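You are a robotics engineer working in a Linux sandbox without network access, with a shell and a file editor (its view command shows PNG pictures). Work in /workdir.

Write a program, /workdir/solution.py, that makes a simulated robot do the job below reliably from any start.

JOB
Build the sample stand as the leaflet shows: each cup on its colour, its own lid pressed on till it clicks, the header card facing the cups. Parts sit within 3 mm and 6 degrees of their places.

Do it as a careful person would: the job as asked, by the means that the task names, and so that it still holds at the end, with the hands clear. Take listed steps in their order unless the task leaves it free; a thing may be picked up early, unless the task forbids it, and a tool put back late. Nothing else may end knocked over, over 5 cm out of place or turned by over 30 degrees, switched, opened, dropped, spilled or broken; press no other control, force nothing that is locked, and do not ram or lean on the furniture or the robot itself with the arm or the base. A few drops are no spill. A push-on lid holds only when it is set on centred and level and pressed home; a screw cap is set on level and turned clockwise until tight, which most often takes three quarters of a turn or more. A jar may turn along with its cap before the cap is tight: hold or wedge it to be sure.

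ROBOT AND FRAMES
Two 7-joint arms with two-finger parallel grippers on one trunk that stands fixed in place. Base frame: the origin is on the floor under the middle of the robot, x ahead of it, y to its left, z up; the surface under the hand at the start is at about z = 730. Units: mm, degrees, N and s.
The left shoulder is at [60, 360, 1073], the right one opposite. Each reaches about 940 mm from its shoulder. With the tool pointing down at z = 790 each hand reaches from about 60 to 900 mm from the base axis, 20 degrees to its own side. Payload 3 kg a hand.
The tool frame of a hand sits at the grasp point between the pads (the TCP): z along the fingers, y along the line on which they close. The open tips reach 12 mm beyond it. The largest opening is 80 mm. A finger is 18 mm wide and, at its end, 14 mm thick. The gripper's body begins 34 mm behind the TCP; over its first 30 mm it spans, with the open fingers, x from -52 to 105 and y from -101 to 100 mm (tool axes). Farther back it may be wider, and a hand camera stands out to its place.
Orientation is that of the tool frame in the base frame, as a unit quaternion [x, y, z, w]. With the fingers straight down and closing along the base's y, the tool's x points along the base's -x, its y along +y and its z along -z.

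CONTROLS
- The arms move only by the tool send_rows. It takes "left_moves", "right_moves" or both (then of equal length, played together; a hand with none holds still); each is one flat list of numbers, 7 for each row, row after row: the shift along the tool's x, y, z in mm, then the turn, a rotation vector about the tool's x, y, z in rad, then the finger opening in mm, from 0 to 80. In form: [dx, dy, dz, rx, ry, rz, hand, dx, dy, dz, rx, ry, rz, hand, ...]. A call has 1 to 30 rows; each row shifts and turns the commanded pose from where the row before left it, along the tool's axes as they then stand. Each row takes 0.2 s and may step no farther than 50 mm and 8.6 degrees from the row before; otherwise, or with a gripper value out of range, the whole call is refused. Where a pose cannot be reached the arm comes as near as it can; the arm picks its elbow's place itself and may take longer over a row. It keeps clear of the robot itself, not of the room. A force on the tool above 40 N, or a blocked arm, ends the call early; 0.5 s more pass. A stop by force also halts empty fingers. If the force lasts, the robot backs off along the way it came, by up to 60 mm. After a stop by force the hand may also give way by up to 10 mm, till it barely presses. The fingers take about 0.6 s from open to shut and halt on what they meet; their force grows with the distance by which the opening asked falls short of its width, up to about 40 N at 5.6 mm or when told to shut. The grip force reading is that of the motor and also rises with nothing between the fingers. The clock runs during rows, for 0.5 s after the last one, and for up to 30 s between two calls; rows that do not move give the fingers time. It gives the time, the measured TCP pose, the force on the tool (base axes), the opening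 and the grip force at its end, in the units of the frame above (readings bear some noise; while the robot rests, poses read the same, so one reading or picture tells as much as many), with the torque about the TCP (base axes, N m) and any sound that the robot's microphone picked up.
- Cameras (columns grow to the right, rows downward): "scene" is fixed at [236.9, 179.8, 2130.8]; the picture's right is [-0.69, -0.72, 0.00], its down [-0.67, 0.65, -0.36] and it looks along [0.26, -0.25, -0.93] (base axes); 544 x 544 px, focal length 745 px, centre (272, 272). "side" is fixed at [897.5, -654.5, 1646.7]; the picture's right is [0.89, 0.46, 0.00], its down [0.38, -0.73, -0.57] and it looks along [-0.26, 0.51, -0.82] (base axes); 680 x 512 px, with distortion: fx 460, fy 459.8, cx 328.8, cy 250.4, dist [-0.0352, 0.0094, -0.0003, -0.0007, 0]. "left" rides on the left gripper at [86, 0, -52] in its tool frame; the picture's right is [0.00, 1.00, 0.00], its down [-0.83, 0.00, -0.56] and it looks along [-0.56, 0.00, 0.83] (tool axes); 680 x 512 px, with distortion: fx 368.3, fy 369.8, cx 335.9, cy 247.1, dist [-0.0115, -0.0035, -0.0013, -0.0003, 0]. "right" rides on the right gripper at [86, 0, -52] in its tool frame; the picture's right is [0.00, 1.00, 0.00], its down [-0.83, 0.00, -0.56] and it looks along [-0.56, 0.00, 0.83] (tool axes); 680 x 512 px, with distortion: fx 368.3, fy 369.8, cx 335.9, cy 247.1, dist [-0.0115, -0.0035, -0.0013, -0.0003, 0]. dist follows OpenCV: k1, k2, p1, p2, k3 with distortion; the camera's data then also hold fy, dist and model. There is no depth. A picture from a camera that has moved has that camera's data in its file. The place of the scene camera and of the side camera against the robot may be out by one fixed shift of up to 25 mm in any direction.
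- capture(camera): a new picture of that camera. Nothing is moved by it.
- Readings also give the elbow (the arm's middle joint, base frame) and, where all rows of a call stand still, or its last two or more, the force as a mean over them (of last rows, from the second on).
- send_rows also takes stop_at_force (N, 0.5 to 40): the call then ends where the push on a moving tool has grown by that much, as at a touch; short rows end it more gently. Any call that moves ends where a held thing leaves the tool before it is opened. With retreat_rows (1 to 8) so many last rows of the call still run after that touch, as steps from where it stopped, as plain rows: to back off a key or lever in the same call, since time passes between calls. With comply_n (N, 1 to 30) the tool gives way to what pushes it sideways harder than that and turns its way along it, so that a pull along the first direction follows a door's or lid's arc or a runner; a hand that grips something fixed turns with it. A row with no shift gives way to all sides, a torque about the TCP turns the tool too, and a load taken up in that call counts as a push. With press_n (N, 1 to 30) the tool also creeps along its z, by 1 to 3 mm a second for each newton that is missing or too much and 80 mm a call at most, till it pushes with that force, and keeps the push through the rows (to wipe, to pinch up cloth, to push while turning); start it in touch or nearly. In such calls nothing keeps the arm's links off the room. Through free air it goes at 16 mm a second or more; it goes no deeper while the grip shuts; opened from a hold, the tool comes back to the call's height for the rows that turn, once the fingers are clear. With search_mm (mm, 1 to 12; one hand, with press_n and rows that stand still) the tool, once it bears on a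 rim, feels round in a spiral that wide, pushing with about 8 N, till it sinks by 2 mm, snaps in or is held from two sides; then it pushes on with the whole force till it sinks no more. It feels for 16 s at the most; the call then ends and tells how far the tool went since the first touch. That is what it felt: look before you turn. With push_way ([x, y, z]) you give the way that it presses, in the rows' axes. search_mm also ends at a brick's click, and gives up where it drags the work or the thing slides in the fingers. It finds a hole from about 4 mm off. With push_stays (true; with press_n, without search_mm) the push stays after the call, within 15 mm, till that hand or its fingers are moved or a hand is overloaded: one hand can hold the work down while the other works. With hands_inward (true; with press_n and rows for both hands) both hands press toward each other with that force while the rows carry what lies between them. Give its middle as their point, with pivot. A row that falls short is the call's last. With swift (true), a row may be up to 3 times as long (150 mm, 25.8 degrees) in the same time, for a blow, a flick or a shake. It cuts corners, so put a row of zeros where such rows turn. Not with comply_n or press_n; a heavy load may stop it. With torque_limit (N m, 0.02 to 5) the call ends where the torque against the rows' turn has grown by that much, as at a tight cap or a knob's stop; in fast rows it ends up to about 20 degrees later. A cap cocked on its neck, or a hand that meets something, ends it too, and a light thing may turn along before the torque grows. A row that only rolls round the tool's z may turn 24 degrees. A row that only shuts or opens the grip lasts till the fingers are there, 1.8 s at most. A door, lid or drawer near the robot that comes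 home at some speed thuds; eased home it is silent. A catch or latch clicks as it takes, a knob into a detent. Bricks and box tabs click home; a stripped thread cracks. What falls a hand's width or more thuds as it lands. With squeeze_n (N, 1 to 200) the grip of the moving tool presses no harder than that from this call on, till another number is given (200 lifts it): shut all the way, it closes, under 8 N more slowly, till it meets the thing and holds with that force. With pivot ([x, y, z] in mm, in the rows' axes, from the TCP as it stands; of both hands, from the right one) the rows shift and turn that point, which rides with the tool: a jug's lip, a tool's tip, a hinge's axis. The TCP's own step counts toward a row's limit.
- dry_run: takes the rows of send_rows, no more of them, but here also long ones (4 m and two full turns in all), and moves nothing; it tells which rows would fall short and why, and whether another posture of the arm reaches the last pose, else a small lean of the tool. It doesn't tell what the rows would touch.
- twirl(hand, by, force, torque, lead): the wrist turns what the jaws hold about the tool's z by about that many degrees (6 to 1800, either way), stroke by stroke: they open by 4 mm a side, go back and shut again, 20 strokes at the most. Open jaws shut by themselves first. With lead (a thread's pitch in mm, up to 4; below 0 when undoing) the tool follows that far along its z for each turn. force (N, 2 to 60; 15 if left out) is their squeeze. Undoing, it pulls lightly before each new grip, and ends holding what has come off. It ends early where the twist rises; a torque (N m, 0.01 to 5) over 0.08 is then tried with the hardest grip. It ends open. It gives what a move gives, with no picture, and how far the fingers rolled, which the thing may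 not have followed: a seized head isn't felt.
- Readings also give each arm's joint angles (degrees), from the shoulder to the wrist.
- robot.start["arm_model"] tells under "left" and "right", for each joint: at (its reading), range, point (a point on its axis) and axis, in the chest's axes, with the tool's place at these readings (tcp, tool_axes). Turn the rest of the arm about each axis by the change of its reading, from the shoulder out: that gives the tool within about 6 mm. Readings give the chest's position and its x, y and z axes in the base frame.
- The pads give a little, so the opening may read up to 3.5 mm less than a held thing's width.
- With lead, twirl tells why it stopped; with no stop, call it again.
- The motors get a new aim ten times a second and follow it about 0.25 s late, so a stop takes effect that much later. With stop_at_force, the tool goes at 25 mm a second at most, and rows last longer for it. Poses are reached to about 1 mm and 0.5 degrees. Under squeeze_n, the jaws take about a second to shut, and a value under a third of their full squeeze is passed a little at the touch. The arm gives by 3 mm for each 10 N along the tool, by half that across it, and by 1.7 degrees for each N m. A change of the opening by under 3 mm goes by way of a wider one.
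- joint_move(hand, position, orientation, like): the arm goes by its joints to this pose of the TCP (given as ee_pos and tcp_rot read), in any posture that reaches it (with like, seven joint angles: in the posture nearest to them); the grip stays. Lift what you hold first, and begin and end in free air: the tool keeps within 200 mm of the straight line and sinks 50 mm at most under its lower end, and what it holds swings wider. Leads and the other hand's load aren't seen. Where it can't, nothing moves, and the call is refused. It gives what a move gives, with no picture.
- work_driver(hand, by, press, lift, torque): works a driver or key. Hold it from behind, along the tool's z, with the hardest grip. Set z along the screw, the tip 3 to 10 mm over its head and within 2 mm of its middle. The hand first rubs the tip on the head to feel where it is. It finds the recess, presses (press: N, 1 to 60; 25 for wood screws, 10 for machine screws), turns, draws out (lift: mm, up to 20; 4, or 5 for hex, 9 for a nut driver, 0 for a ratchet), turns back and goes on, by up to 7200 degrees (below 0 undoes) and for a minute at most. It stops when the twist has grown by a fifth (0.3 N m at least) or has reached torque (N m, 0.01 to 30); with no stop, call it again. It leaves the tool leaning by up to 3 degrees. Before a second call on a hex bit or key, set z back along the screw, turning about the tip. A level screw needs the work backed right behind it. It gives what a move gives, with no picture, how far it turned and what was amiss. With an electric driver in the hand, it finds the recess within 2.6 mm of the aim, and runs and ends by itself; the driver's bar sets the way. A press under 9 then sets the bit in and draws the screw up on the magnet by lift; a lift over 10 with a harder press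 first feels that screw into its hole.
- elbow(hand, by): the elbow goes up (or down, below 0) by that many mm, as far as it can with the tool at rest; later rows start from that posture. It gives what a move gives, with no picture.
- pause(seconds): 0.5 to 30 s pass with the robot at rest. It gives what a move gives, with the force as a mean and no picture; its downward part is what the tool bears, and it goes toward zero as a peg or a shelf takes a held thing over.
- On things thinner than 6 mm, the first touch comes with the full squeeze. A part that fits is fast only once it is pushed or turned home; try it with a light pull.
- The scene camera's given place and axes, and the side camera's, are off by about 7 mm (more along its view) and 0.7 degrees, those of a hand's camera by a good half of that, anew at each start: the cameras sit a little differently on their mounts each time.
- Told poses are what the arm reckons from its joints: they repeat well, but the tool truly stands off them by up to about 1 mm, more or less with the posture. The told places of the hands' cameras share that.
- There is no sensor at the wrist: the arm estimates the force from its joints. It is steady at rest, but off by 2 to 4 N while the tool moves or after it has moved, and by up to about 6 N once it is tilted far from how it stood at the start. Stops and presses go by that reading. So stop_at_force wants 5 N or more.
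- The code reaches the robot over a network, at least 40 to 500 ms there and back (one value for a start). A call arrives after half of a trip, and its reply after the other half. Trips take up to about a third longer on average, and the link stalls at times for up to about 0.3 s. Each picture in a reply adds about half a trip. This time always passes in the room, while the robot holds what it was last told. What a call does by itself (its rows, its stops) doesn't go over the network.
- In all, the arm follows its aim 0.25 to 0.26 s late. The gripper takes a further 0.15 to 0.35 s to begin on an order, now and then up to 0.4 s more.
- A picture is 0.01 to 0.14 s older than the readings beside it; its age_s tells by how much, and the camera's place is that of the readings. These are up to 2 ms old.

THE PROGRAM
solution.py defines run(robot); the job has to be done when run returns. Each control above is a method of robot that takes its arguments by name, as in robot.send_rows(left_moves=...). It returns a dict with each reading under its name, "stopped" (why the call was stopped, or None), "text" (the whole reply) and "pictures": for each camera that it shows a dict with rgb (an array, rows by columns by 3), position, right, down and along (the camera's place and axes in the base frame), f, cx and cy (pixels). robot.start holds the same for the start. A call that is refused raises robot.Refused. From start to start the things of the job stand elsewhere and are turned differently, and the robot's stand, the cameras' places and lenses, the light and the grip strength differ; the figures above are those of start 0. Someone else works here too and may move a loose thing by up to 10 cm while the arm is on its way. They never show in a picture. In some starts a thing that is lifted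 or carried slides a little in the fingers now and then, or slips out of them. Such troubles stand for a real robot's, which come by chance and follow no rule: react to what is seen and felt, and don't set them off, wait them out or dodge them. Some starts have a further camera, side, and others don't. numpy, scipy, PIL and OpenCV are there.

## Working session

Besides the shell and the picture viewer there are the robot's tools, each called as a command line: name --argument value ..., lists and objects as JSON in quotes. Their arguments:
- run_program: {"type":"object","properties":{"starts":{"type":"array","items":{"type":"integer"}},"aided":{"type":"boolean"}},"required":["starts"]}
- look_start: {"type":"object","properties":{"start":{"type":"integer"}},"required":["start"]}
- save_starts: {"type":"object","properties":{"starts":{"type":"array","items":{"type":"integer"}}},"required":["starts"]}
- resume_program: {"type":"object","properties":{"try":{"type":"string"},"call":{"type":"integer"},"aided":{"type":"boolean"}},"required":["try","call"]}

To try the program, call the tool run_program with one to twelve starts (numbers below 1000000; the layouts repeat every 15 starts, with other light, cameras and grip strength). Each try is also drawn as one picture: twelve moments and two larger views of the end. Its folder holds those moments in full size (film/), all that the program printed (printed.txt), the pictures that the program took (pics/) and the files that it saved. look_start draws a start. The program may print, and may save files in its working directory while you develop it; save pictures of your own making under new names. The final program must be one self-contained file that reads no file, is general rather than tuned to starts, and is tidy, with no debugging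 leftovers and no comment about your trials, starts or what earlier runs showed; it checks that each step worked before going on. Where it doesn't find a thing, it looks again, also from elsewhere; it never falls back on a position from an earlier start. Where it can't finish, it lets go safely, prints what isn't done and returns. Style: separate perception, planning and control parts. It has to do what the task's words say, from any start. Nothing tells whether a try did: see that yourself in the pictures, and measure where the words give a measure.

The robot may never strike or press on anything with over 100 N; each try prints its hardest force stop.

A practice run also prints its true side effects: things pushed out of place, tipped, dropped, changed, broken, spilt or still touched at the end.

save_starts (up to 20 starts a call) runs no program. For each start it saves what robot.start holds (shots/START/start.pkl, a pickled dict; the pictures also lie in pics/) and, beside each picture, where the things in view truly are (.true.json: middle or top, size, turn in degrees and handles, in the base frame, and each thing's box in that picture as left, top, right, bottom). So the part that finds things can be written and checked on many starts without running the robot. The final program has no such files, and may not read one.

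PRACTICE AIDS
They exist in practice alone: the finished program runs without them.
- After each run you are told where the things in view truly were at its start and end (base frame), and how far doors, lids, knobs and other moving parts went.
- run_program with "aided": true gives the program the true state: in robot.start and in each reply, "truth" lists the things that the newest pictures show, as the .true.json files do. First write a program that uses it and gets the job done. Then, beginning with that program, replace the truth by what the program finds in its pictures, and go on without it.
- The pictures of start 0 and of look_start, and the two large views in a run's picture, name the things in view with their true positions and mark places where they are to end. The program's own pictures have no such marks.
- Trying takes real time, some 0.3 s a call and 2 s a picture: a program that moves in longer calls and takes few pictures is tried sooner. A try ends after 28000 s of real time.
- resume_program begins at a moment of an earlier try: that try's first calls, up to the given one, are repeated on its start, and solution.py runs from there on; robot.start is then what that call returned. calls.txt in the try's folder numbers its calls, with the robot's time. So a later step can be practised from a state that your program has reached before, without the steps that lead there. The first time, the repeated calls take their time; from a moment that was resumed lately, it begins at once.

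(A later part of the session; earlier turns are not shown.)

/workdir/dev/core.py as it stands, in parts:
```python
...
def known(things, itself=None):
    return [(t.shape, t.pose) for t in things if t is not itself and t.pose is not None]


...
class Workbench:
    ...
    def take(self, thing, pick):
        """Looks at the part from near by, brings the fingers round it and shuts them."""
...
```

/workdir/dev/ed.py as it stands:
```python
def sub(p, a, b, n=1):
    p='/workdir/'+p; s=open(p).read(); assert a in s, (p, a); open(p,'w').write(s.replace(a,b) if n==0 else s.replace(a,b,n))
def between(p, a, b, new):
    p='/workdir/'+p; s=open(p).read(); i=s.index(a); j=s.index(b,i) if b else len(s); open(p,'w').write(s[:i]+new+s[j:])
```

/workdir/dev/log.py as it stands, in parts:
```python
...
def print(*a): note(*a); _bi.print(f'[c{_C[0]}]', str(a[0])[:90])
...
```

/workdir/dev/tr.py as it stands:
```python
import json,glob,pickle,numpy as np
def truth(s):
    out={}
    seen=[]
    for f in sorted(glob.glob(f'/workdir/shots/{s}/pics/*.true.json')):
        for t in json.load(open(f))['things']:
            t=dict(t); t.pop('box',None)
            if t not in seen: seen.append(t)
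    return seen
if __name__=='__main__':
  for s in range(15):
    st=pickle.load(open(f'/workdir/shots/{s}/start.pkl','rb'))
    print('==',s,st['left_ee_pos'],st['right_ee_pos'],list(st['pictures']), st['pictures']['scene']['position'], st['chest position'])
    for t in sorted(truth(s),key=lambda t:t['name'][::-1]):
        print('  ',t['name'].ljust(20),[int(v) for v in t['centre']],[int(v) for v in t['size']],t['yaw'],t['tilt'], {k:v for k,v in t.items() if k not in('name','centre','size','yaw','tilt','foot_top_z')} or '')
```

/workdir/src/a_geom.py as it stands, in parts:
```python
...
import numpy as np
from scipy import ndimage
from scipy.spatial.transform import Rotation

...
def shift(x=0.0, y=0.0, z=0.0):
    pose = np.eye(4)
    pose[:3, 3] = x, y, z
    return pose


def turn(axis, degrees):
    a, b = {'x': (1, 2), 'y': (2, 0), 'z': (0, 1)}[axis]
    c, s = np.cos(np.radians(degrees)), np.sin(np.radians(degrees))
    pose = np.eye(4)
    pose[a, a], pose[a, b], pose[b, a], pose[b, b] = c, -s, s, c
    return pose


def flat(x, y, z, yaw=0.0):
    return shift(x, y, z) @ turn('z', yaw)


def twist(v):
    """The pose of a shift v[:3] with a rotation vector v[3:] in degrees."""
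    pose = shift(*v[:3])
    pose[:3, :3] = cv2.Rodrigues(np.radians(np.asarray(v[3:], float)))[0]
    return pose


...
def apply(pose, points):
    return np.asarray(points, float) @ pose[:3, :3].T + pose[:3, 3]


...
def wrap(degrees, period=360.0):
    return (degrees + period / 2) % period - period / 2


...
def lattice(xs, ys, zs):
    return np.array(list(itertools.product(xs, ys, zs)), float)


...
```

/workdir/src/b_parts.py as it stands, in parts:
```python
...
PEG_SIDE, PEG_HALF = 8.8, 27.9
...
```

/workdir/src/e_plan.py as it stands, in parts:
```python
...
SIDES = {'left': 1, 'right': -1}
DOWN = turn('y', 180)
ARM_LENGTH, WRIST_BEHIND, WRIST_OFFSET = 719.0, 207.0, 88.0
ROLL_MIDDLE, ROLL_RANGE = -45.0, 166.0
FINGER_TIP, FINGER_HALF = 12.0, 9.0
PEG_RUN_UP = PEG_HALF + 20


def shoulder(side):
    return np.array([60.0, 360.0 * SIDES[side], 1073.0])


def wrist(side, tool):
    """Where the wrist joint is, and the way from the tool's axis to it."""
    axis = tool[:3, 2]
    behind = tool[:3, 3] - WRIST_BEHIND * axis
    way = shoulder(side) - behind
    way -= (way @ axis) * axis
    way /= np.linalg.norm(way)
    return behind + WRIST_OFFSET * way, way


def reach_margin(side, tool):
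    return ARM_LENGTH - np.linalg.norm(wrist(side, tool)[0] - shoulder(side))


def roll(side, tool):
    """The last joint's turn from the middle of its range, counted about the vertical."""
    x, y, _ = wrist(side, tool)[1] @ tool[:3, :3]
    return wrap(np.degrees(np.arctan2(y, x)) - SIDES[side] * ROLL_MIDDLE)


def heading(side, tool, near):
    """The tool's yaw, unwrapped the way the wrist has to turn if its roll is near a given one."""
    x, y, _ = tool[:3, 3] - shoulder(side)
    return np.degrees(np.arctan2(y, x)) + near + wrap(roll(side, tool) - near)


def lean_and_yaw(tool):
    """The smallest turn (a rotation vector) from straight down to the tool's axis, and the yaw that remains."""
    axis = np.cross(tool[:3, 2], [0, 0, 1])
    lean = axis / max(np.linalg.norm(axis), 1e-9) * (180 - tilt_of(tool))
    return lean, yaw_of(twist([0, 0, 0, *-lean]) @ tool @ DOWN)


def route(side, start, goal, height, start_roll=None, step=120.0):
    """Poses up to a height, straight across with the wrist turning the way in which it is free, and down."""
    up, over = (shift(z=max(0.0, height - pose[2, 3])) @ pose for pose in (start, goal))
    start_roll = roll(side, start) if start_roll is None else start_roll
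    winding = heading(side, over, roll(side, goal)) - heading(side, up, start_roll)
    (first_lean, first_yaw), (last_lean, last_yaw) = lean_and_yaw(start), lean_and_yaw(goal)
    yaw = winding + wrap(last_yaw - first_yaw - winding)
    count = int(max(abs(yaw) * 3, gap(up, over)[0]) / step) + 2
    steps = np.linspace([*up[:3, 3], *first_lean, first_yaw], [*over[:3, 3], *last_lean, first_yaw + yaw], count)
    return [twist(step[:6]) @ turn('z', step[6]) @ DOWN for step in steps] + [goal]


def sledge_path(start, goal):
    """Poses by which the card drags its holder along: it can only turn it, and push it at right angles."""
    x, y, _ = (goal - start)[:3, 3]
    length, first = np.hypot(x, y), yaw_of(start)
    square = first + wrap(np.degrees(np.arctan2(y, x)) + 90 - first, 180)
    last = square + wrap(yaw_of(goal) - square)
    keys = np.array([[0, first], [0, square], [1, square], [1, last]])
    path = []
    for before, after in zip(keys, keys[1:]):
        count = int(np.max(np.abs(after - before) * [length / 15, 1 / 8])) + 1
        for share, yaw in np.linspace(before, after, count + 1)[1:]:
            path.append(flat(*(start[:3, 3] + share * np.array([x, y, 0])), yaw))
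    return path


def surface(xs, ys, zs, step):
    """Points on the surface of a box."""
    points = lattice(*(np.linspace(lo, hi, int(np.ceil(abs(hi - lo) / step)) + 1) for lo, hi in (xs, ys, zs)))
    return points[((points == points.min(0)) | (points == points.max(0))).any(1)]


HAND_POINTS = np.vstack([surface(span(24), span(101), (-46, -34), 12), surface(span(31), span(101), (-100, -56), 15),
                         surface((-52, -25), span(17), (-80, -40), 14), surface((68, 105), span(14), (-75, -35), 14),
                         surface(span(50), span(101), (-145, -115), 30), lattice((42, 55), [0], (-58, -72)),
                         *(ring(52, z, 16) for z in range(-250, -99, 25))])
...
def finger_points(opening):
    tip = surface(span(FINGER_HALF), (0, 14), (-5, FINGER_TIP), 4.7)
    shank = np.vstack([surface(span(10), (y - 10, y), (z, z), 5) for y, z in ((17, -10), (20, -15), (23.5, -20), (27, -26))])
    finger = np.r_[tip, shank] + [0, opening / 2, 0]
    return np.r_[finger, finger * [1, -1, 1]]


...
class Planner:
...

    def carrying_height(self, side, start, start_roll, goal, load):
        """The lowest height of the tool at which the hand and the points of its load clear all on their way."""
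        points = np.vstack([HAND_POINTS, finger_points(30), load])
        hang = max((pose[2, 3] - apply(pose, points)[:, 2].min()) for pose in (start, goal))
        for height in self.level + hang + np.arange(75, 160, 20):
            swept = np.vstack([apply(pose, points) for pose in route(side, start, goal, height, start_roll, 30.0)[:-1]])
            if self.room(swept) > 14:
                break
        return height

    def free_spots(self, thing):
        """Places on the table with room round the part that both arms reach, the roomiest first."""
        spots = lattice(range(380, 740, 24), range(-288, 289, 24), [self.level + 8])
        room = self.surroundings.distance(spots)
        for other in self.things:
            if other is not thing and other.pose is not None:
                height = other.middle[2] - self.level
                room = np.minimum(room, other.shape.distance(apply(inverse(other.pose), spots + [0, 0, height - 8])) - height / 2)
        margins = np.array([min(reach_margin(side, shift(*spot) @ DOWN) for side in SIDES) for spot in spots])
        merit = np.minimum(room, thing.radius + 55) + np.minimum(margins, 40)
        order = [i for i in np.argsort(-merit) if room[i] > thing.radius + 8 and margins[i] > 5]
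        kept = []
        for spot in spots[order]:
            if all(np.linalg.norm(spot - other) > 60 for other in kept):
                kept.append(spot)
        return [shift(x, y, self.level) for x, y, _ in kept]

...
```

```bash
cd /workdir; grep -v "find \|STATE" runs/027_start19/log.txt | cut -c1-200 | awk '/c57 /{f=1} f' | grep -v "see upright\|see shelf" | head -140
```

```text
[c57 p18 169s] TAKE upright left cost 0.2 at [770.  55. 769.] lean 0 roll 103 w 17.6 32  
[c61 p19 177s]   settle [ 0.07  0.53  0.28 -0.07 -0.14 -0.14]
[c62 p19 180s]   feel short -0.28 F [-0.1  1.1  0.2]
[c63 p19 182s]   shut 17.7 29.6
[c64 p19 185s]   lifted upright 18.0 0.1
[c65 p19 191s] Trouble: the left arm falls short of its goal.
[c68 p19 201s]   send_rows {'stop_at_force': 5} stopped in row 8 (left hand): touch
[c68 p19 201s]   feel short 24.2 F [0.3 0.1 0.2]
[c105 p33 299s] TAKE upright left cost 0.0 at [767.  57. 769.] lean 0 roll 107 w 17.6 32  
[c109 p34 306s]   settle [-0.34 -0.61  0.6  -0.07 -0.14  0.01]
[c110 p34 309s]   feel short 0.9 F [-0.2  0.8  0.5]
[c111 p34 311s]   shut 17.7 31.0
[c112 p34 313s]   lifted upright 17.7 31.2
[c114 p35 321s]   hand upright agree 0.83/150 moved [-1.45  0.13  2.3  -0.2   1.55  0.16]
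[c114 p35 321s]     width 17.7
[c114 p35 321s]   see stand agree 0.89/243 moved [-1.02 -0.62 -1.54 -0.01  0.01  0.1 ]
[c115 p35 323s]   settle [ 0.08 -0.25 -0.33 -0.25 -0.19  0.05]
[c116 p35 325s]   send_rows {'stop_at_force': 6.0} stopped in row 3 (left hand): touch
[c116 p35 325s]   feel short 13.13 F [0.1 2.2 0.6]
[c117 p35 329s]   send_rows {'press_n': 9, 'search_mm': 3} the left tool went since the first touch: [0.1, 0.1, -11.3] | stopped in row 3 (left hand): it sank and bears again, or is held from two side
[c117 p35 329s]   press 9 None [ 584.1 -203.8  779.8] F [0.4 2.3 1.1] w 17.7
[c118 p36 331s]   hand upright agree 0.73/128 moved [ 0.42 -0.   -0.17 -0.07  0.12 -0.03]
[c118 p36 331s]     width 17.7
[c118 p36 331s]   see stand agree 0.99/175 moved [-0.08  0.67 -0.22  0.    0.   -0.14]
[c118 p36 331s]   misfit upright 0.86 [ 0.16 -0.52 -0.14 -0.3   0.62 -0.09]
[c122 p37 335s]   misfit upright 0.65 [ 0.11 -0.59 -0.06 -0.37  0.3   0.04]
[c124 p37 339s] TAKE shelf right cost 0.0 at [696. -20. 743.] lean 0 roll 18 w 57.8 72  
[c128 p38 345s]   settle [-0.49  0.12 -0.9  -0.08 -0.24  0.44]
[c129 p38 346s]   feel short -0.1 F [-1.4  0.2  2.4]
[c130 p38 349s]   shut 57.4 37.8
[c131 p38 350s]   lifted shelf 57.4 38.4
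[c133 p39 355s]   hand shelf agree 0.96/276 moved [-0.28 -0.11 -0.16 -0.1   0.1  -0.33]
[c133 p39 355s]     width 57.4
[c133 p39 355s]   see stand agree 0.98/126 moved [ 0.67 -0.81  0.7  -0.    0.01  0.03]
[c137 p39 362s]   settle [ 0.12  0.32 -0.23  0.03 -0.3  -0.34]
[c138 p39 368s]   send_rows {'stop_at_force': 6.0} stopped in row 11 (right hand): touch
[c138 p39 368s]   feel short 2.91 F [-1.2  1.3  1.7]
[c139 p40 369s]   hand shelf agree 0.97/276 moved [ 0.   -0.04  0.   -0.05  0.18  0.01]
[c139 p40 369s]     width 57.4
[c139 p40 369s]   see stand agree 0.98/164 moved [-0.05 -0.07  0.22 -0.   -0.    0.08]
[c139 p40 369s]   misfit shelf 1.23 [ 0.49 -0.49  0.25 -0.06 -0.09  0.18]
[c143 p41 376s]   misfit shelf 1.22 [ 0.71 -0.42  0.37  0.01 -0.06  0.15]
[c144 p41 391s] TAKE card right cost 0.0 at [ 835. -326.  841.] lean 0 roll 34 w 5.0 19  
[c146 p42 397s]   see card agree 0.92/191 moved [-1.3  -0.75 -0.03  0.01  0.    0.09]
[c148 p42 400s]   settle [-0.07 -0.35  0.94  0.12 -0.2   0.12]
[c149 p42 403s]   feel short 0.47 F [-1.1  1.2  1.4]
[c150 p42 405s]   shut 4.6 38.3
[c151 p43 407s]   hand card agree 0.88/166 moved [ 0.66 -0.07  0.49  0.21 -0.25  0.03]
[c151 p43 407s]     width 4.6
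[c157 p43 432s] TAKE peg right cost 23.5 at [ 904. -248.  746.] lean 44 roll -170 w 8.8 29 rough 
[c160 p44 445s]   see peg agree 0.73/156 moved [ 0.71  0.12  0.01 -0.    0.   -0.25]
[c162 p44 447s]   settle [-0.29 -0.21  0.54 -0.05  0.05  0.32]
[c163 p44 449s]   feel short -0.27 F [-1.8 -0.6  1.6]
[c164 p44 452s]   shut 8.1 23.8
[c165 p44 454s]   lifted peg 8.1 23.7
[c166 p45 455s]   hand peg agree 0.79/76 moved [ 0.38  0.08  0.7  -0.12  0.32  0.07]
[c166 p45 455s]     width 8.1
[c167 p45 460s]   send_rows {} stopped in row 10 (right hand): the held thing left the tool; the commanded pose is now the measured one
[c167 p45 460s] Trouble: the right arm was stopped: stopped in row 10 (right hand): the held thing left the tool; the commanded pose is now the measured one.
[c201 p59 563s] TAKE peg right cost 8.4 at [ 877. -269.  744.] lean 10 roll -10 w 8.8 23 rough 
[c203 p60 571s]   see peg agree 0.90/124 moved [ 0.79  0.29 -0.09  0.   -0.   -0.17]
[c205 p60 573s]   settle [-0.28  0.13  0.75  0.28  0.24 -0.05]
[c206 p60 575s]   send_rows {'stop_at_force': 7} stopped in row 5 (right hand): touch
[c206 p60 575s]   feel short 7.63 F [-1.  -0.6  1.2]
[c206 p60 575s] Trouble: the fingers met something on the way to the peg.
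[c239 p74 677s] TAKE peg right cost 2.1 at [ 821. -275.  743.] lean 0 roll 1 w 8.8 23  
[c241 p75 684s]   see peg agree 0.90/123 moved [ 0.46  0.51 -0.06  0.   -0.    0.03]
[c243 p75 686s]   settle [ 0.17  0.36  0.31 -0.05  0.1  -0.11]
[c244 p75 688s]   feel short 0.29 F [-0.3 -1.2  0.9]
[c245 p75 690s]   shut 8.4 24.3
[c246 p75 692s]   lifted peg 8.4 24.2
[c248 p76 701s]   hand peg agree 0.92/49 moved [ 2.18  0.04 -1.7   0.01  1.   -0.12]
[c248 p76 701s]     width 8.4
[c248 p76 701s]   see stand agree 0.98/365 moved [ 0.1  -0.28 -0.29  0.01 -0.    0.01]
[c249 p76 703s]   settle [ 0.64 -0.35 -0.09 -0.25  0.17 -0.2 ]
[c250 p76 711s]   send_rows {'stop_at_force': 6.0} stopped in row 15 (right hand): touch
[c250 p76 711s]   feel short 0.7 F [-2.5 -0.4  4.2]
[c251 p77 713s]   hand peg agree 0.30/10 moved [-0.01  0.    0.02 -0.   -0.03  0.  ]
[c251 p77 713s]     width 8.4
[c251 p77 713s] Trouble: the peg is not in the fingers as it was taken.
[c255 p77 734s]   send_rows {'stop_at_force': 5} stopped in row 17 (right hand): touch
[c255 p77 734s]   feel short 1.55 F [-1.6  0.9 -0.5]
[c291 p91 828s] TAKE peg right cost 2.1 at [ 822. -273.  743.] lean 0 roll 1 w 8.8 23  
[c293 p92 834s]   see peg agree 0.84/124 moved [ 0.12  0.19 -0.1   0.   -0.    0.07]
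[c295 p92 836s]   settle [-0.18  0.39  0.67 -0.05  0.1   0.03]
[c296 p92 838s]   feel short -0.57 F [-1.5  0.5  0.5]
[c297 p92 840s]   shut 8.4 22.9
[c298 p92 843s]   lifted peg 8.4 23.3
[c300 p93 851s]   hand peg agree 0.90/51 moved [ 1.39  0.07 -2.15 -0.01  0.66 -0.15]
[c300 p93 851s]     width 8.4
[c300 p93 851s]   see stand agree 0.96/365 moved [ 0.   -0.3  -0.34  0.   -0.    0.09]
[c304 p93 858s]   settle [ 0.12 -0.17  0.42 -0.13 -0.38  0.1 ]
[c305 p93 862s]   send_rows {'stop_at_force': 6.0} stopped in row 6 (right hand): touch
[c305 p93 862s]   feel short 30.85 F [-1.3 -1.1  2.7]
[c306 p93 864s]   send_rows {'stop_at_force': 6.0} stopped in row 3 (right hand): touch
[c306 p93 864s]   feel short 29.34 F [-1.1 -0.9  3.3]
[c307 p93 866s]   send_rows {'stop_at_force': 6.0} stopped in row 3 (right hand): touch
[c307 p93 866s]   feel short 28.83 F [-0.5  0.4  2. ]
[c308 p94 868s]   hand peg agree 0.81/32 moved [ 0.46 -0.07 -0.28  0.01 -0.39  0.09]
[c308 p94 868s]     width 8.4
[c308 p94 868s]   see stand agree 0.40/339 moved [-0.1   0.19  0.03  0.   -0.    0.01]
[c308 p94 868s] Trouble: the stand is not where it was.
[c311 p94 880s]   send_rows {} stopped in row 16 (right hand): the held thing left the tool; the commanded pose is now the measured one
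[c311 p94 880s] Trouble: the right arm was stopped: stopped in row 16 (right hand): the held thing left the tool; the commanded pose is now the measured one.
[c315 p94 887s] Not in place: peg, peg, yellow cup, green cup, red cup, blue cup, black cup, yellow lid, green lid, red lid, blue lid, black lid, card.
```

```bash
cd /workdir; cat dev/view.py; cat dev/ed.py; ls runs/027_start22 | head -20; sed -n 245,260p runs/027_start22/calls.txt
```

```text
from data import *
import sys
def loadpic(run,n):
    d=pickle.load(open(f'/workdir/runs/{run}/p{n}.pkl','rb'))
    cam=Camera(); cam.correction=d['corr']; cam.table_tint=d['tint']
    T=d['told']; data=dict(position=T[:3,3],right=T[:3,0],down=T[:3,1],along=T[:3,2],f=d['focal'][0],fy=d['focal'][1],cx=d['centre'][0]+.4,cy=d['centre'][1]+.4,dist=d['dist'],rgb=cv2.imdecode(d['rgb'],1))
    p=Picture(data,cam,d['tool'],d['opening']); p.side=d['side']; return p
def shape_of(k,c): return globals()[k+'_shape'](*([c] if c else []))
def fits(run,n,p):
    out=[]
    for f in sorted(glob.glob(f'/workdir/runs/{run}/f{n}_*.pkl')):
        d=pickle.load(open(f,'rb')); out.append((Group([(base_shape(),np.eye(4))]+[(shape_of(k,c),q) for k,c,q in d['members']]) if d['kind']=='stand' else shape_of(d['kind'],d['colour']),p.hand@d['pose'] if '_hand_' in f else d['pose']))
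    return out
def show(run,n,scale=1):
    p=loadpic(run,n); F=fits(run,n,p)
    im=overlay(p,[(s,q,[o for o in F if o[0] is not s]) for s,q in F],2)
    im=cv2.resize(im,None,fx=scale/2,fy=scale/2,interpolation=cv2.INTER_AREA); cv2.putText(im,str(n),(5,22),0,.7,(255,255,0),2); return im
if __name__=='__main__':
    ns=sys.argv[2:]; mosaic([show(sys.argv[1],int(n),1.5 if len(ns)==1 else 1 if len(ns)<5 else .7) for n in ns],1 if len(ns)==1 else 2 if len(ns)<5 else 3,'/tmp/v.png')
def sub(p, a, b, n=1):
    p='/workdir/'+p; s=open(p).read(); assert a in s, (p, a); open(p,'w').write(s.replace(a,b) if n==0 else s.replace(a,b,n))
def between(p, a, b, new):
    p='/workdir/'+p; s=open(p).read(); i=s.index(a); j=s.index(b,i) if b else len(s); open(p,'w').write(s[:i]+new+s[j:])
calls.txt
f113_see_cup.pkl
f113_see_peg.pkl
f113_see_shelf.pkl
f113_see_upright.pkl
f137_see_cup.pkl
f137_see_peg.pkl
f137_see_shelf.pkl
f137_see_upright.pkl
f15_see_upright.pkl
f161_see_cup.pkl
f161_see_peg.pkl
f161_see_shelf.pkl
f161_see_upright.pkl
f16_hand_upright.pkl
f16_see_stand.pkl
f17_hand_upright.pkl
f17_see_stand.pkl
f18_see_upright.pkl
f19_see_upright.pkl
245 457.6 s send_rows
246 457.8 s capture
247 459.0 s send_rows
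248 460.1 s send_rows
249 462.4 s send_rows
250 464.8 s send_rows
251 466.5 s pause
252 467.9 s send_rows
253 472.1 s send_rows
254 474.2 s send_rows
255 474.4 s capture
256 476.4 s send_rows
257 480.1 s send_rows
258 481.6 s send_rows
259 483.4 s send_rows
260 483.6 s capture
```

```bash
cd /workdir/dev; python3 view.py 027_start19 45 60 93 94; sed -n 60,70p ../runs/027_start19/calls.txt; grep -n "find peg" ../runs/027_start19/log.txt
```

```text
60 112.9 s send_rows
61 113.9 s send_rows
62 116.9 s send_rows
63 118.7 s send_rows
64 120.1 s send_rows
65 124.0 s send_rows
66 125.3 s send_rows
67 128.9 s send_rows
68 131.1 s send_rows
69 132.3 s send_rows
70 133.5 s send_rows
16:[c33 p14 90s]   find peg 2.46 (array([ 925.6, -240.4,  729.8]), np.float64(109.9))
17:[c33 p14 92s]   find peg 1.0 (array([ 916.1, -295.3,  729.8]), np.float64(113.1))
61:[c103 p33 283s]   find peg 2.0 (array([ 925.2, -240.3,  730.1]), np.float64(109.7))
62:[c103 p33 284s]   find peg 1.72 (array([ 916. , -295.9,  730.1]), np.float64(114.0))
134:[c200 p59 545s]   find peg 2.93 (array([ 895.2, -254.3,  730.1]), np.float64(129.1))
135:[c200 p59 545s]   find peg 2.83 (array([ 916. , -295.7,  730.1]), np.float64(114.5))
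158:[c238 p74 661s]   find peg 3.31 (array([ 833.8, -258.2,  730.1]), np.float64(142.3))
159:[c238 p74 662s]   find peg 2.48 (array([ 916.1, -295.6,  730.1]), np.float64(114.1))
194:[c290 p91 820s]   find peg 3.82 (array([ 835.3, -255.7,  730.1]), np.float64(142.3))
195:[c290 p91 820s]   find peg 2.51 (array([ 915.9, -295.9,  730.1]), np.float64(114.3))
```

View /tmp/v.png

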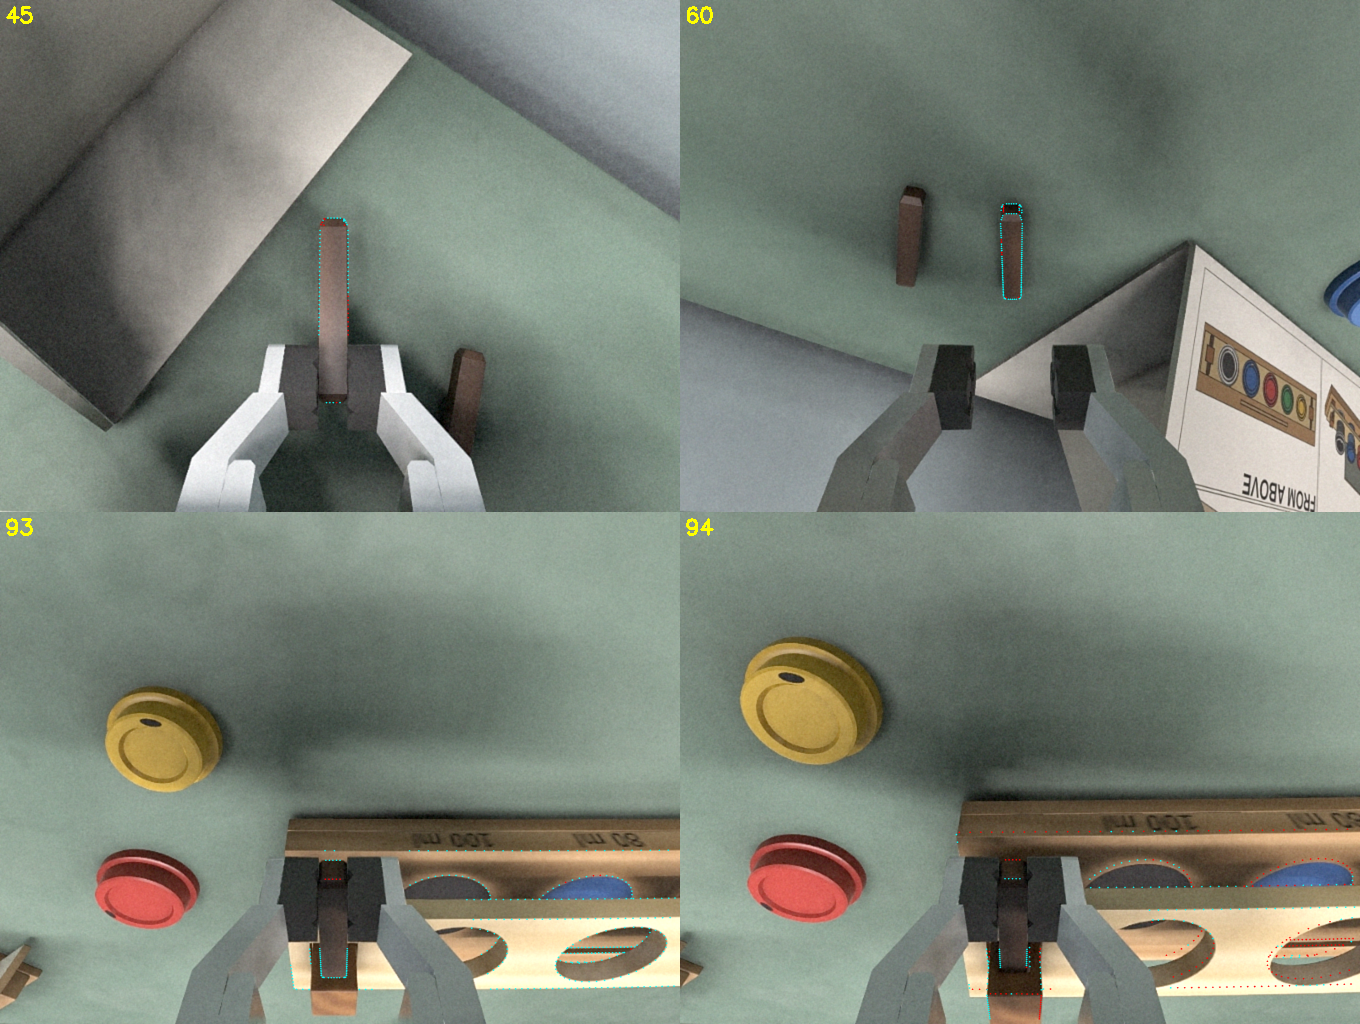

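```bash
cd /workdir; cp solution.py /tmp/sol_keep.py; cat > solution.py <<'EOF'
def run(robot):
    print(robot.start['text'])
EOF
cat dev/t16.py; cat dev/ik.py | head -60; cat dev/data.py
```

```text
from ik import *
import sys
sys.argv=['']
exec(open('log.py').read().split('# ---- development only ----')[1].split('def note')[0])
src=open('log.py').read(); exec(src[src.index('def load_state'):])
class R: start={}
b=Assembly(R()); load_state(b,open('/workdir/runs/023_start4/state_188.pkl','rb').read())
peg=[p for p in b.pegs if p.seat is None][0]; print(peg.pose)
for g in grips(peg):
    for p in b.planner.picks(peg,'right',g):
        if p.cost<16: print(round(p.cost,1),p.tool[:3,3],'axis',p.tool[:3,2]*100,'lean',round(180-tilt_of(p.tool)),'roll',round(roll('right',p.tool)),'margin',round(reach_margin('right',p.tool)),g.width)
p=b.planner.best_picks(peg)[0]
park=mirrored('right',*PARKING); q,e=ik('right',park,np.array(M['right']['at']))
follow('right',q,route('right',park,p.tool,945,None,60))
print(repr(untwist(p.tool).round(3).tolist()))
from core import *
import pickle
from scipy.optimize import least_squares
np.set_printoptions(precision=1,suppress=True,linewidth=200)
S=pickle.load(open('/workdir/shots/4/start.pkl','rb')); M=S['arm_model']
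def fk(side,q):
    m=M[side]; T=np.eye(4)
    for a,p,q0,qi in zip(m['axis'],m['point'],m['at'],q):
        T=T@shift(*p)@twist([0,0,0,*(np.array(a)*(qi-q0))])@shift(*-np.array(p))
    E=shift(*m['tcp']); E[:3,:3]=np.array(m['tool_axes']).T
    return shift(z=1073)@T@E
def ik(side,goal,q0):
    lo,hi=np.array(M[side]['range']).T
    f=lambda q: np.r_[untwist(inverse(goal)@fk(side,q))*[1,1,1,3,3,3],(q-q0)*1e-3]
    r=least_squares(f,np.clip(q0,lo+.1,hi-.1),bounds=(lo,hi)); return r.x,np.linalg.norm(r.fun[:6])
def follow(side,q,poses,step=30):
    T=fk(side,q)
    for g in poses:
        v=untwist(inverse(T)@g); n=int(max(np.linalg.norm(v[:3])/step,np.linalg.norm(v[3:])/8))+1
        for i in range(1,n+1):
            P=T@twist(v*i/n); q,e=ik(side,P,q)
        T=g; print(g[:3,3],'lean',round(180-tilt_of(g)),'margin',round(reach_margin(side,g)),'roll',round(roll(side,g)),'q',q,'err',round(e,1))
    return q
from core import *
import pickle,glob,os
from tr import truth
from mos import load,bright,mosaic
np.set_printoptions(precision=2,suppress=True,linewidth=200)
STARTS=[0,1,2,3,4,6,7,10,11,14]
def survey(s):
    cams={h:Camera() for h in('left','right')}; pics=[]
    for h in('right','left'):
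        for i in range(7):
            d=load(f'006_start{s}',f'{h}{i}'); L=d['last']
            tool=shift(*L[h+'_ee_pos']); tool[:3,:3]=Rotation.from_quat(L[h+'_tcp_rot']).as_matrix()
            p=Picture(d['pic'],cams[h],tool,L[h+'_width']); p.name=f'{h}{i}'; pics.append(p)
    return cams,pics
def true_things(s):
    out=[]
    for t in truth(s%15):
        w=t['name'].split(); kind={'base':'base','shelf':'shelf','upright':'upright','peg':'peg','card':'card','cup':'cup','lid':'lid'}[w[-1]]
        out.append((kind,w[0] if kind in('cup','lid') else None,flat(*t['centre'][:2],730+(6.1 if kind=='card' else 0),t['yaw'])))
    return out
def overlay(p,items,scale=2):
    im=cv2.resize(bright(p.rgb),None,fx=scale,fy=scale,interpolation=cv2.INTER_CUBIC)
    for shape,pose,*oth in items:
        o=Outline(p,shape,pose,oth[0] if oth else ())
        if len(o)<1: continue
        m=o.match(pose,2)
        for u,h in zip(o.place(pose)[1],m.hit): cv2.circle(im,tuple(((u+.5)*scale*4-2).astype(int)),4,(0,255,255) if h else (255,0,0),-1,cv2.LINE_AA,2)
    return im
def kit():
    return [Thing('base',base_shape()),Thing('shelf',shelf_shape()),Thing('card',card_shape())]+[Thing('cup',cup_shape(c),c) for c in COLOURS]+[Thing('upright',upright_shape()) for _ in 'ab']+[Thing('lid',lid_shape(c),c) for c in COLOURS]+[Thing('peg',peg_shape()) for _ in 'ab']
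def solved(s):
    cams,pics=survey(s); S=pickle.load(open(f'/workdir/dev/S{s}.pkl','rb')); things=kit()
    for h,c in cams.items(): c.correction=S['cams'][h]; learn_table_tint(c,[p for p in pics if p.camera is c],730)
    for t,p in zip(things,S['poses']): t.pose=p
    return cams,pics,things,S['level']
def crop(p,shape,pose,others=(),size=60,scale=3,spots=True):
    im=overlay(p,[(shape,pose,others)],scale)
    if spots:
      for tint,sp,w in shape.patches:
        sp=sp[~shape.hides(sp,apply(inverse(pose),p.eye),-.4)]; u,_=p.project(apply(pose,sp)); ok=(lookup(p.tints,u)&BIT[tint]>0)==w
        for q,o in zip(u,ok): cv2.drawMarker(im,tuple(((q+.5)*scale).astype(int)),(0,255,0) if o else (255,0,255),cv2.MARKER_CROSS,6)
    c=(p.project(apply(pose,shape.corners().mean(0)))[0]*scale).astype(int); n=size*scale
    im=cv2.copyMakeBorder(im,n,n,n,n,0); c=np.clip(c,0,np.array(im.shape[1::-1])-2*n); return im[c[1]:c[1]+2*n,c[0]:c[0]+2*n].copy()
```

resume_program --try "027_start19" --call 65

```text
start 19: the program ran to its end; ended at 124 s after 0 calls; force stops 0; side effects: ss upright1 is still touched; picture: runs/028_start19/film.png
truly, at the start (base frame, mm): sample stand base middle [554.0, -31.0, 741.0], turned -77.0 degrees; holed shelf middle [694.0, -24.0, 734.0], turned -89.0 degrees; wooden upright middle [775.0, 190.0, 758.0], turned 165.0 degrees; dark cross peg middle [924.0, -240.0, 734.0], turned -70.0 degrees; wooden upright middle [769.0, 56.0, 758.0], turned -55.0 degrees; dark cross peg middle [915.0, -295.0, 734.0], turned 114.0 degrees; header card middle [834.0, -326.0, 793.0], turned -99.0 degrees; yellow sample cup middle [659.0, 331.0, 751.0], turned -125.0 degrees; green sample cup middle [507.0, 230.0, 753.0],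 turned 137.0 degrees; red sample cup middle [773.0, 330.0, 755.0], turned -23.0 degrees; blue sample cup middle [657.0, 254.0, 758.0], turned -7.0 degrees; black sample cup middle [376.0, 185.0, 762.0], turned -126.0 degrees; yellow cup lid middle [519.0, -290.0, 737.0], turned -89.0 degrees; green cup lid middle [585.0, -410.0, 737.0], turned -19.0 degrees; red cup lid middle [618.0, -302.0, 737.0], turned 36.0 degrees; blue cup lid middle [790.0, -86.0, 737.0], turned -1.0 degrees
truly, at the end (base frame, mm): sample stand base middle [554.0, -31.0, 741.0], turned -77.0 degrees; holed shelf middle [694.0, -24.0, 734.0], turned -89.0 degrees; wooden upright middle [508.0, 140.0, 768.0], turned 103.0 degrees; dark cross peg middle [924.0, -240.0, 734.0], turned -70.0 degrees; wooden upright middle [584.0, -203.0, 779.0], turned -77.0 degrees; dark cross peg middle [915.0, -295.0, 734.0], turned 114.0 degrees; header card middle [834.0, -326.0, 793.0], turned -99.0 degrees; yellow sample cup middle [659.0, 331.0, 751.0], turned -125.0 degrees; green sample cup middle [507.0, 230.0, 753.0], turned 137.0 degrees; red sample cup middle [773.0, 330.0, 755.0], turned -23.0 degrees; blue sample cup middle [657.0, 254.0, 758.0], turned -7.0 degrees; black sample cup middle [376.0, 185.0, 762.0], turned -126.0 degrees; yellow cup lid middle [519.0, -290.0, 737.0], turned -89.0 degrees; green cup lid middle [585.0, -410.0, 737.0], turned -19.0 degrees; red cup lid middle [618.0, -302.0, 737.0], turned 36.0 degrees; blue cup lid middle [790.0, -86.0, 737.0], turned -1.0 degrees
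time_s: 124.0
left_ee_pos: [586.5, -203.8, 815.0]
left_tcp_rot: [-0.11, 0.994, -0.003, 0.001]
left_ft_force: [0.3, 1.8, 12.4]
left_ft_torque: [-0.17, 0.02, 0.04]
left_width: 16.8
left_finger_force: 27.1
left_joint angles: [32.5, 62.8, 23.9, 62.1, -24.5, 59.4, 69.5]
left_elbow: [307.9, 162.2, 1150.0]
right_ee_pos: [400.9, -520.4, 1017.9]
right_tcp_rot: [-0.002, 1.0, 0.001, 0.001]
right_ft_force: [-0.8, 0.0, -0.2]
right_ft_torque: [-0.08, 0.3, -0.11]
right_width: 80.0
right_finger_force: 0.0
right_joint angles: [-42.3, -27.4, 17.1, 153.6, 10.0, 53.2, -33.2]
right_elbow: [20.1, -291.0, 1390.1]
left joints allow a turn about the tool's z of: [290.0, -60.0]
chest position: [-0.1, 0.1, 1072.9]
chest axes: [[1.0, -0.0001, 0.0002], [0.0001, 1.0, -0.0001], [-0.0002, 0.0001, 1.0]]
```

resume_program --try "027_start19" --call 206

```text
start 19: the program ran to its end; ended at 397 s after 0 calls; force stops 3, the hardest at 60 N; side effects: ss lid yellow is still touched; picture: runs/029_start19/film.png
truly, at the start (base frame, mm): sample stand base middle [554.0, -31.0, 741.0], turned -77.0 degrees; holed shelf middle [694.0, -24.0, 734.0], turned -89.0 degrees; wooden upright middle [775.0, 190.0, 758.0], turned 165.0 degrees; dark cross peg middle [924.0, -240.0, 734.0], turned -70.0 degrees; wooden upright middle [769.0, 56.0, 758.0], turned -55.0 degrees; dark cross peg middle [915.0, -295.0, 734.0], turned 114.0 degrees; header card middle [834.0, -326.0, 793.0], turned -99.0 degrees; yellow sample cup middle [659.0, 331.0, 751.0], turned -125.0 degrees; green sample cup middle [507.0, 230.0, 753.0], turned 137.0 degrees; red sample cup middle [773.0, 330.0, 755.0], turned -23.0 degrees; blue sample cup middle [657.0, 254.0, 758.0], turned -7.0 degrees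; black sample cup middle [376.0, 185.0, 762.0], turned -126.0 degrees; yellow cup lid middle [519.0, -290.0, 737.0], turned -89.0 degrees; green cup lid middle [585.0, -410.0, 737.0], turned -19.0 degrees; red cup lid middle [618.0, -302.0, 737.0], turned 36.0 degrees; blue cup lid middle [790.0, -86.0, 737.0], turned -1.0 degrees
truly, at the end (base frame, mm): sample stand base middle [553.0, -31.0, 741.0], turned -77.0 degrees; holed shelf middle [546.0, -33.0, 772.0], turned -77.0 degrees; wooden upright middle [508.0, 139.0, 768.0], turned 103.0 degrees; dark cross peg middle [383.0, -288.0, 734.0], turned -45.0 degrees; wooden upright middle [585.0, -205.0, 768.0], turned -77.0 degrees; dark cross peg middle [915.0, -295.0, 734.0], turned 114.0 degrees; header card middle [756.0, -426.0, 793.0], turned -38.0 degrees; yellow sample cup middle [659.0, 331.0, 751.0], turned -125.0 degrees; green sample cup middle [507.0, 230.0, 753.0], turned 137.0 degrees; red sample cup middle [773.0, 330.0, 755.0], turned -23.0 degrees; blue sample cup middle [657.0, 254.0, 758.0], turned -7.0 degrees; black sample cup middle [376.0, 185.0, 762.0], turned -126.0 degrees; yellow cup lid middle [513.0, -231.0, 737.0], turned -96.0 degrees; green cup lid middle [585.0, -410.0, 737.0], turned -19.0 degrees; red cup lid middle [618.0, -302.0, 737.0], turned 36.0 degrees; blue cup lid middle [790.0, -86.0, 737.0], turned -1.0 degrees
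time_s: 396.8
left_ee_pos: [401.9, 521.1, 1020.2]
left_tcp_rot: [0.002, 1.0, 0.003, 0.002]
left_ft_force: [-0.4, 0.7, -0.4]
left_ft_torque: [-0.08, -0.03, -0.03]
left_width: 35.7
left_finger_force: 0.0
left_joint angles: [-80.5, -43.4, 53.2, 151.2, 37.7, 63.6, -55.2]
left_elbow: [94.9, 171.2, 1337.0]
right_ee_pos: [524.3, -249.8, 764.9]
right_tcp_rot: [0.841, -0.406, 0.01, -0.357]
right_ft_force: [-2.7, -2.3, 3.6]
right_ft_torque: [0.04, 0.06, -0.26]
right_width: 22.9
right_finger_force: 0.1
right_joint angles: [126.0, -59.9, -121.2, 121.7, 140.3, -10.2, 72.2]
right_elbow: [289.9, -557.0, 1193.9]
right joints allow a turn about the tool's z of: [70.0, -340.0]
chest position: [-0.0, 0.4, 1072.9]
chest axes: [[1.0, 0.0, 0.0001], [0.0, 1.0, -0.0003], [-0.0001, 0.0003, 1.0]]
stops so far: 3, the hardest at 60 N
stopped in row 3 (right hand): the force on the tool changed by as much as was asked; the commanded pose now lies on the row's line, as far along as the tool got
```

```bash
cd /workdir; cp -r src src_v3; cd dev; python3 - <<'EOF'
from ed import *
P='src/e_plan.py'
between(P,'def wrist(side, tool):','def heading(','''def wrist(side, tool):
    """Where the wrist joint is for one or many poses of the tool, and the way from the tool's axis to it."""
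    axis = tool[..., :3, 2]
    behind = tool[..., :3, 3] - WRIST_BEHIND * axis
    way = shoulder(side) - behind
    way -= (way * axis).sum(-1, keepdims=True) * axis
    way /= np.linalg.norm(way, axis=-1, keepdims=True)
    return behind + WRIST_OFFSET * way, way


def reach_margin(side, tool):
    return ARM_LENGTH - np.linalg.norm(wrist(side, tool)[0] - shoulder(side), axis=-1)


def roll(side, tool):
    """The last joint's turn from the middle of its range, counted about the vertical."""
    way = wrist(side, tool)[1]
    x, y = ((way * tool[..., :3, axis]).sum(-1) for axis in (0, 1))
    return wrap(np.degrees(np.arctan2(y, x)) - SIDES[side] * ROLL_MIDDLE)


''')
between(P,'def route(side','def sledge_path','''def course(side, start, goal, start_roll=None):
    """Two poses as place, lean and yaw, so that between them the wrist turns the way in which it is free."""
    start_roll = roll(side, start) if start_roll is None else start_roll
    winding = heading(side, goal, roll(side, goal)) - heading(side, start, start_roll)
    (first_lean, first_yaw), (last_lean, last_yaw) = lean_and_yaw(start), lean_and_yaw(goal)
    last_yaw = first_yaw + winding + wrap(last_yaw - first_yaw - winding)
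    return np.array([*start[:3, 3], *first_lean, first_yaw]), np.array([*goal[:3, 3], *last_lean, last_yaw])


def pose_on(step):
    """The tool's pose at a step of a course."""
    return twist(step[:6]) @ turn('z', step[6]) @ DOWN


def route(side, start, goal, height, start_roll=None):
    """Poses up to a height, straight across and down."""
    first, last = course(side, start, goal, start_roll)
    first[2], last[2] = max(first[2], height), max(last[2], height)
    count = int(np.linalg.norm((last - first) * [1, 1, 1, 3, 3, 3, 3]) / 120) + 2
    return [pose_on(step) for step in np.linspace(first, last, count)] + [goal]


def cheapest_path(tolls, start, goal):
    """The cells of a grid along which the sum of the tolls is least."""
    index = np.arange(tolls.size).reshape(tolls.shape)
    ring_of = np.pad(index, 1, constant_values=-1)
    links = []
    for step in itertools.product((0, 1), (-1, 0, 1), (-1, 0, 1)):
        beside = np.roll(ring_of, np.negative(step), (0, 1, 2))[1:-1, 1:-1, 1:-1]
        links.append((index[beside >= 0], beside[beside >= 0], np.full(np.sum(beside >= 0), np.linalg.norm(step))))
    here, there, lengths = map(np.concatenate, zip(*links))
    graph = sparse.csr_matrix((lengths * (tolls.flat[here] + tolls.flat[there]), (here, there)), (tolls.size,) * 2)
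    before = sparse.csgraph.dijkstra(graph, indices=index[start], return_predecessors=True)[1]
    path = [index[goal]]
    while before[path[-1]] >= 0:
        path.append(before[path[-1]])
    return np.transpose(np.unravel_index(path[::-1], tolls.shape))


class Relief:
    """The height of what stands on each small square of the table, a little widened."""

    CELL, STEP = 4.0, 16.0

    def __init__(self, things, surroundings):
        self.origin = surroundings.origin
        heights = np.kron(np.minimum(surroundings.heights, 400), np.ones((2, 2)))
        for shape, pose in known(things):
            for body, _ in shape.solids:
                corners = apply(pose, body.corners) - self.origin
                outline = cv2.convexHull((corners[:, 1::-1] / self.CELL).round().astype(np.int32))
                heights = np.maximum(heights, cv2.fillConvexPoly(np.zeros_like(heights), outline, corners[:, 2].max()))
        self.heights = ndimage.grey_dilation(heights, size=5).astype(np.float32)

    def lowest(self, tool, places, points, clearances):
        """For each place, the least height of a tool so turned at which its points have their clearances."""
        offsets, stride = points @ tool[:3, :3].T, [self.heights.shape[1], 1]
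        cells, steps = ((xy / self.CELL).round().astype(int) @ stride for xy in (places - self.origin[:2], offsets[:, :2]))
        needed = self.heights.take(cells[:, None] + steps, mode='clip') + np.float32(clearances - offsets[:, 2])
        return self.origin[2] + needed.max(1)

    def low_route(self, side, first, last, points, clearances):
        """Poses between the ends of a course, low over bare table where there is a way, else over the things."""
        places = lattice(np.arange(336, 930, self.STEP), np.arange(-496, 500, self.STEP), [0])[:, :2]
        steps = np.linspace(first, last, int(np.linalg.norm((last - first)[3:]) / 15) + 2)
        ends = np.array([pose_on(first), pose_on(last)])
        tolls = []
        for step in steps:
            tools = np.tile(pose_on(step), (len(places), 1, 1))
            tools[:, :2, 3], tools[:, 2, 3] = places, self.lowest(tools[0], places, points, clearances)
            strain = (np.maximum(min(20, *reach_margin(side, ends)) - reach_margin(side, tools), 0)
                      + np.maximum(np.abs(roll(side, tools)) - max(135, *np.abs(roll(side, ends))), 0))
            tolls.append(1 + (tools[:, 2, 3] - tools[:, 2, 3].min()) / 6 + 2 * strain)
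        tolls = np.reshape(tolls, (len(steps), len(set(places[:, 0])), -1))
        start, goal = (np.unravel_index(np.linalg.norm(places - end[:2], axis=1).argmin(), tolls.shape[1:])
                       for end in (first, last))
        cells = cheapest_path(tolls + ndimage.gaussian_filter(tolls, (0, 1, 1)), (0, *start), (len(steps) - 1, *goal))
        path = steps[cells[:, 0]]
        path[:, :2] = places[0] + self.STEP * cells[:, 1:]
        path[0], path[-1] = first, last
        path[1:-1] = (path[:-2] + path[1:-1] + path[2:]) / 3
        poses = [pose_on(step) for step in path]
        needed = np.array([self.lowest(pose, pose[None, :2, 3], points, clearances)[0] for pose in poses])
        apart = np.abs(np.subtract.outer(*[np.arange(len(poses))] * 2))
        heights = (needed - 1.5 * self.STEP * np.maximum(apart - 1, 0)).max(1)
        return [shift(z=height - pose[2, 3]) @ pose for pose, height in zip(poses, heights)]


''')
between(P,'    def carrying_height','    def free_spots','''    def carrying_route(self, side, start, start_roll, goal, thing, held):
        """Poses by which a hand brings its load to a goal, keeping it low, so that it can't fall far."""
        corners = thing.shape.corners()
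        load = apply(held, surface(*zip(corners.min(0), corners.max(0)), 12) if thing.shape.period else corners)
        points = np.vstack([load, finger_points(30), HAND_POINTS])
        clearances = np.where(np.arange(len(points)) < len(load), CLEARANCES[thing.kind], 12.0)
        return Relief(self.things, self.surroundings).low_route(side, *course(side, start, goal, start_roll), points, clearances)

''')
sub(P,"PEG_RUN_UP = PEG_HALF + 20\n","PEG_RUN_UP = PEG_HALF + 20\nCLEARANCES = {'upright': 25, 'shelf': 15, 'peg': 15, 'cup': 20, 'lid': 15, 'card': 12}\n")
sub('src/a_geom.py','from scipy import ndimage\n','from scipy import ndimage, sparse\n')
EOF
cd ..; dev/build.sh; python3 -c "
from scipy import ndimage, sparse; import scipy; print(scipy.__version__, sparse.csgraph)"; ls runs/027_*/state*
```

```text
runs/027_start12/state_150.pkl
runs/027_start12/state_202.pkl
runs/027_start12/state_256.pkl
runs/027_start12/state_311.pkl
runs/027_start12/state_33.pkl
runs/027_start12/state_55.pkl
runs/027_start12/state_77.pkl
runs/027_start12/state_96.pkl
runs/027_start13/state_152.pkl
runs/027_start13/state_187.pkl
runs/027_start13/state_244.pkl
runs/027_start13/state_299.pkl
runs/027_start13/state_33.pkl
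runs/027_start13/state_54.pkl
runs/027_start13/state_74.pkl
runs/027_start13/state_97.pkl
runs/027_start19/state_103.pkl
runs/027_start19/state_122.pkl
runs/027_start19/state_143.pkl
runs/027_start19/state_200.pkl
runs/027_start19/state_238.pkl
runs/027_start19/state_290.pkl
runs/027_start19/state_33.pkl
runs/027_start19/state_56.pkl
runs/027_start22/state_107.pkl
runs/027_start22/state_185.pkl
runs/027_start22/state_205.pkl
runs/027_start22/state_223.pkl
runs/027_start22/state_243.pkl
runs/027_start22/state_309.pkl
runs/027_start22/state_33.pkl
runs/027_start22/state_363.pkl
runs/027_start22/state_417.pkl
runs/027_start22/state_471.pkl
runs/027_start22/state_54.pkl
runs/027_start22/state_71.pkl
runs/027_start22/state_88.pkl
```

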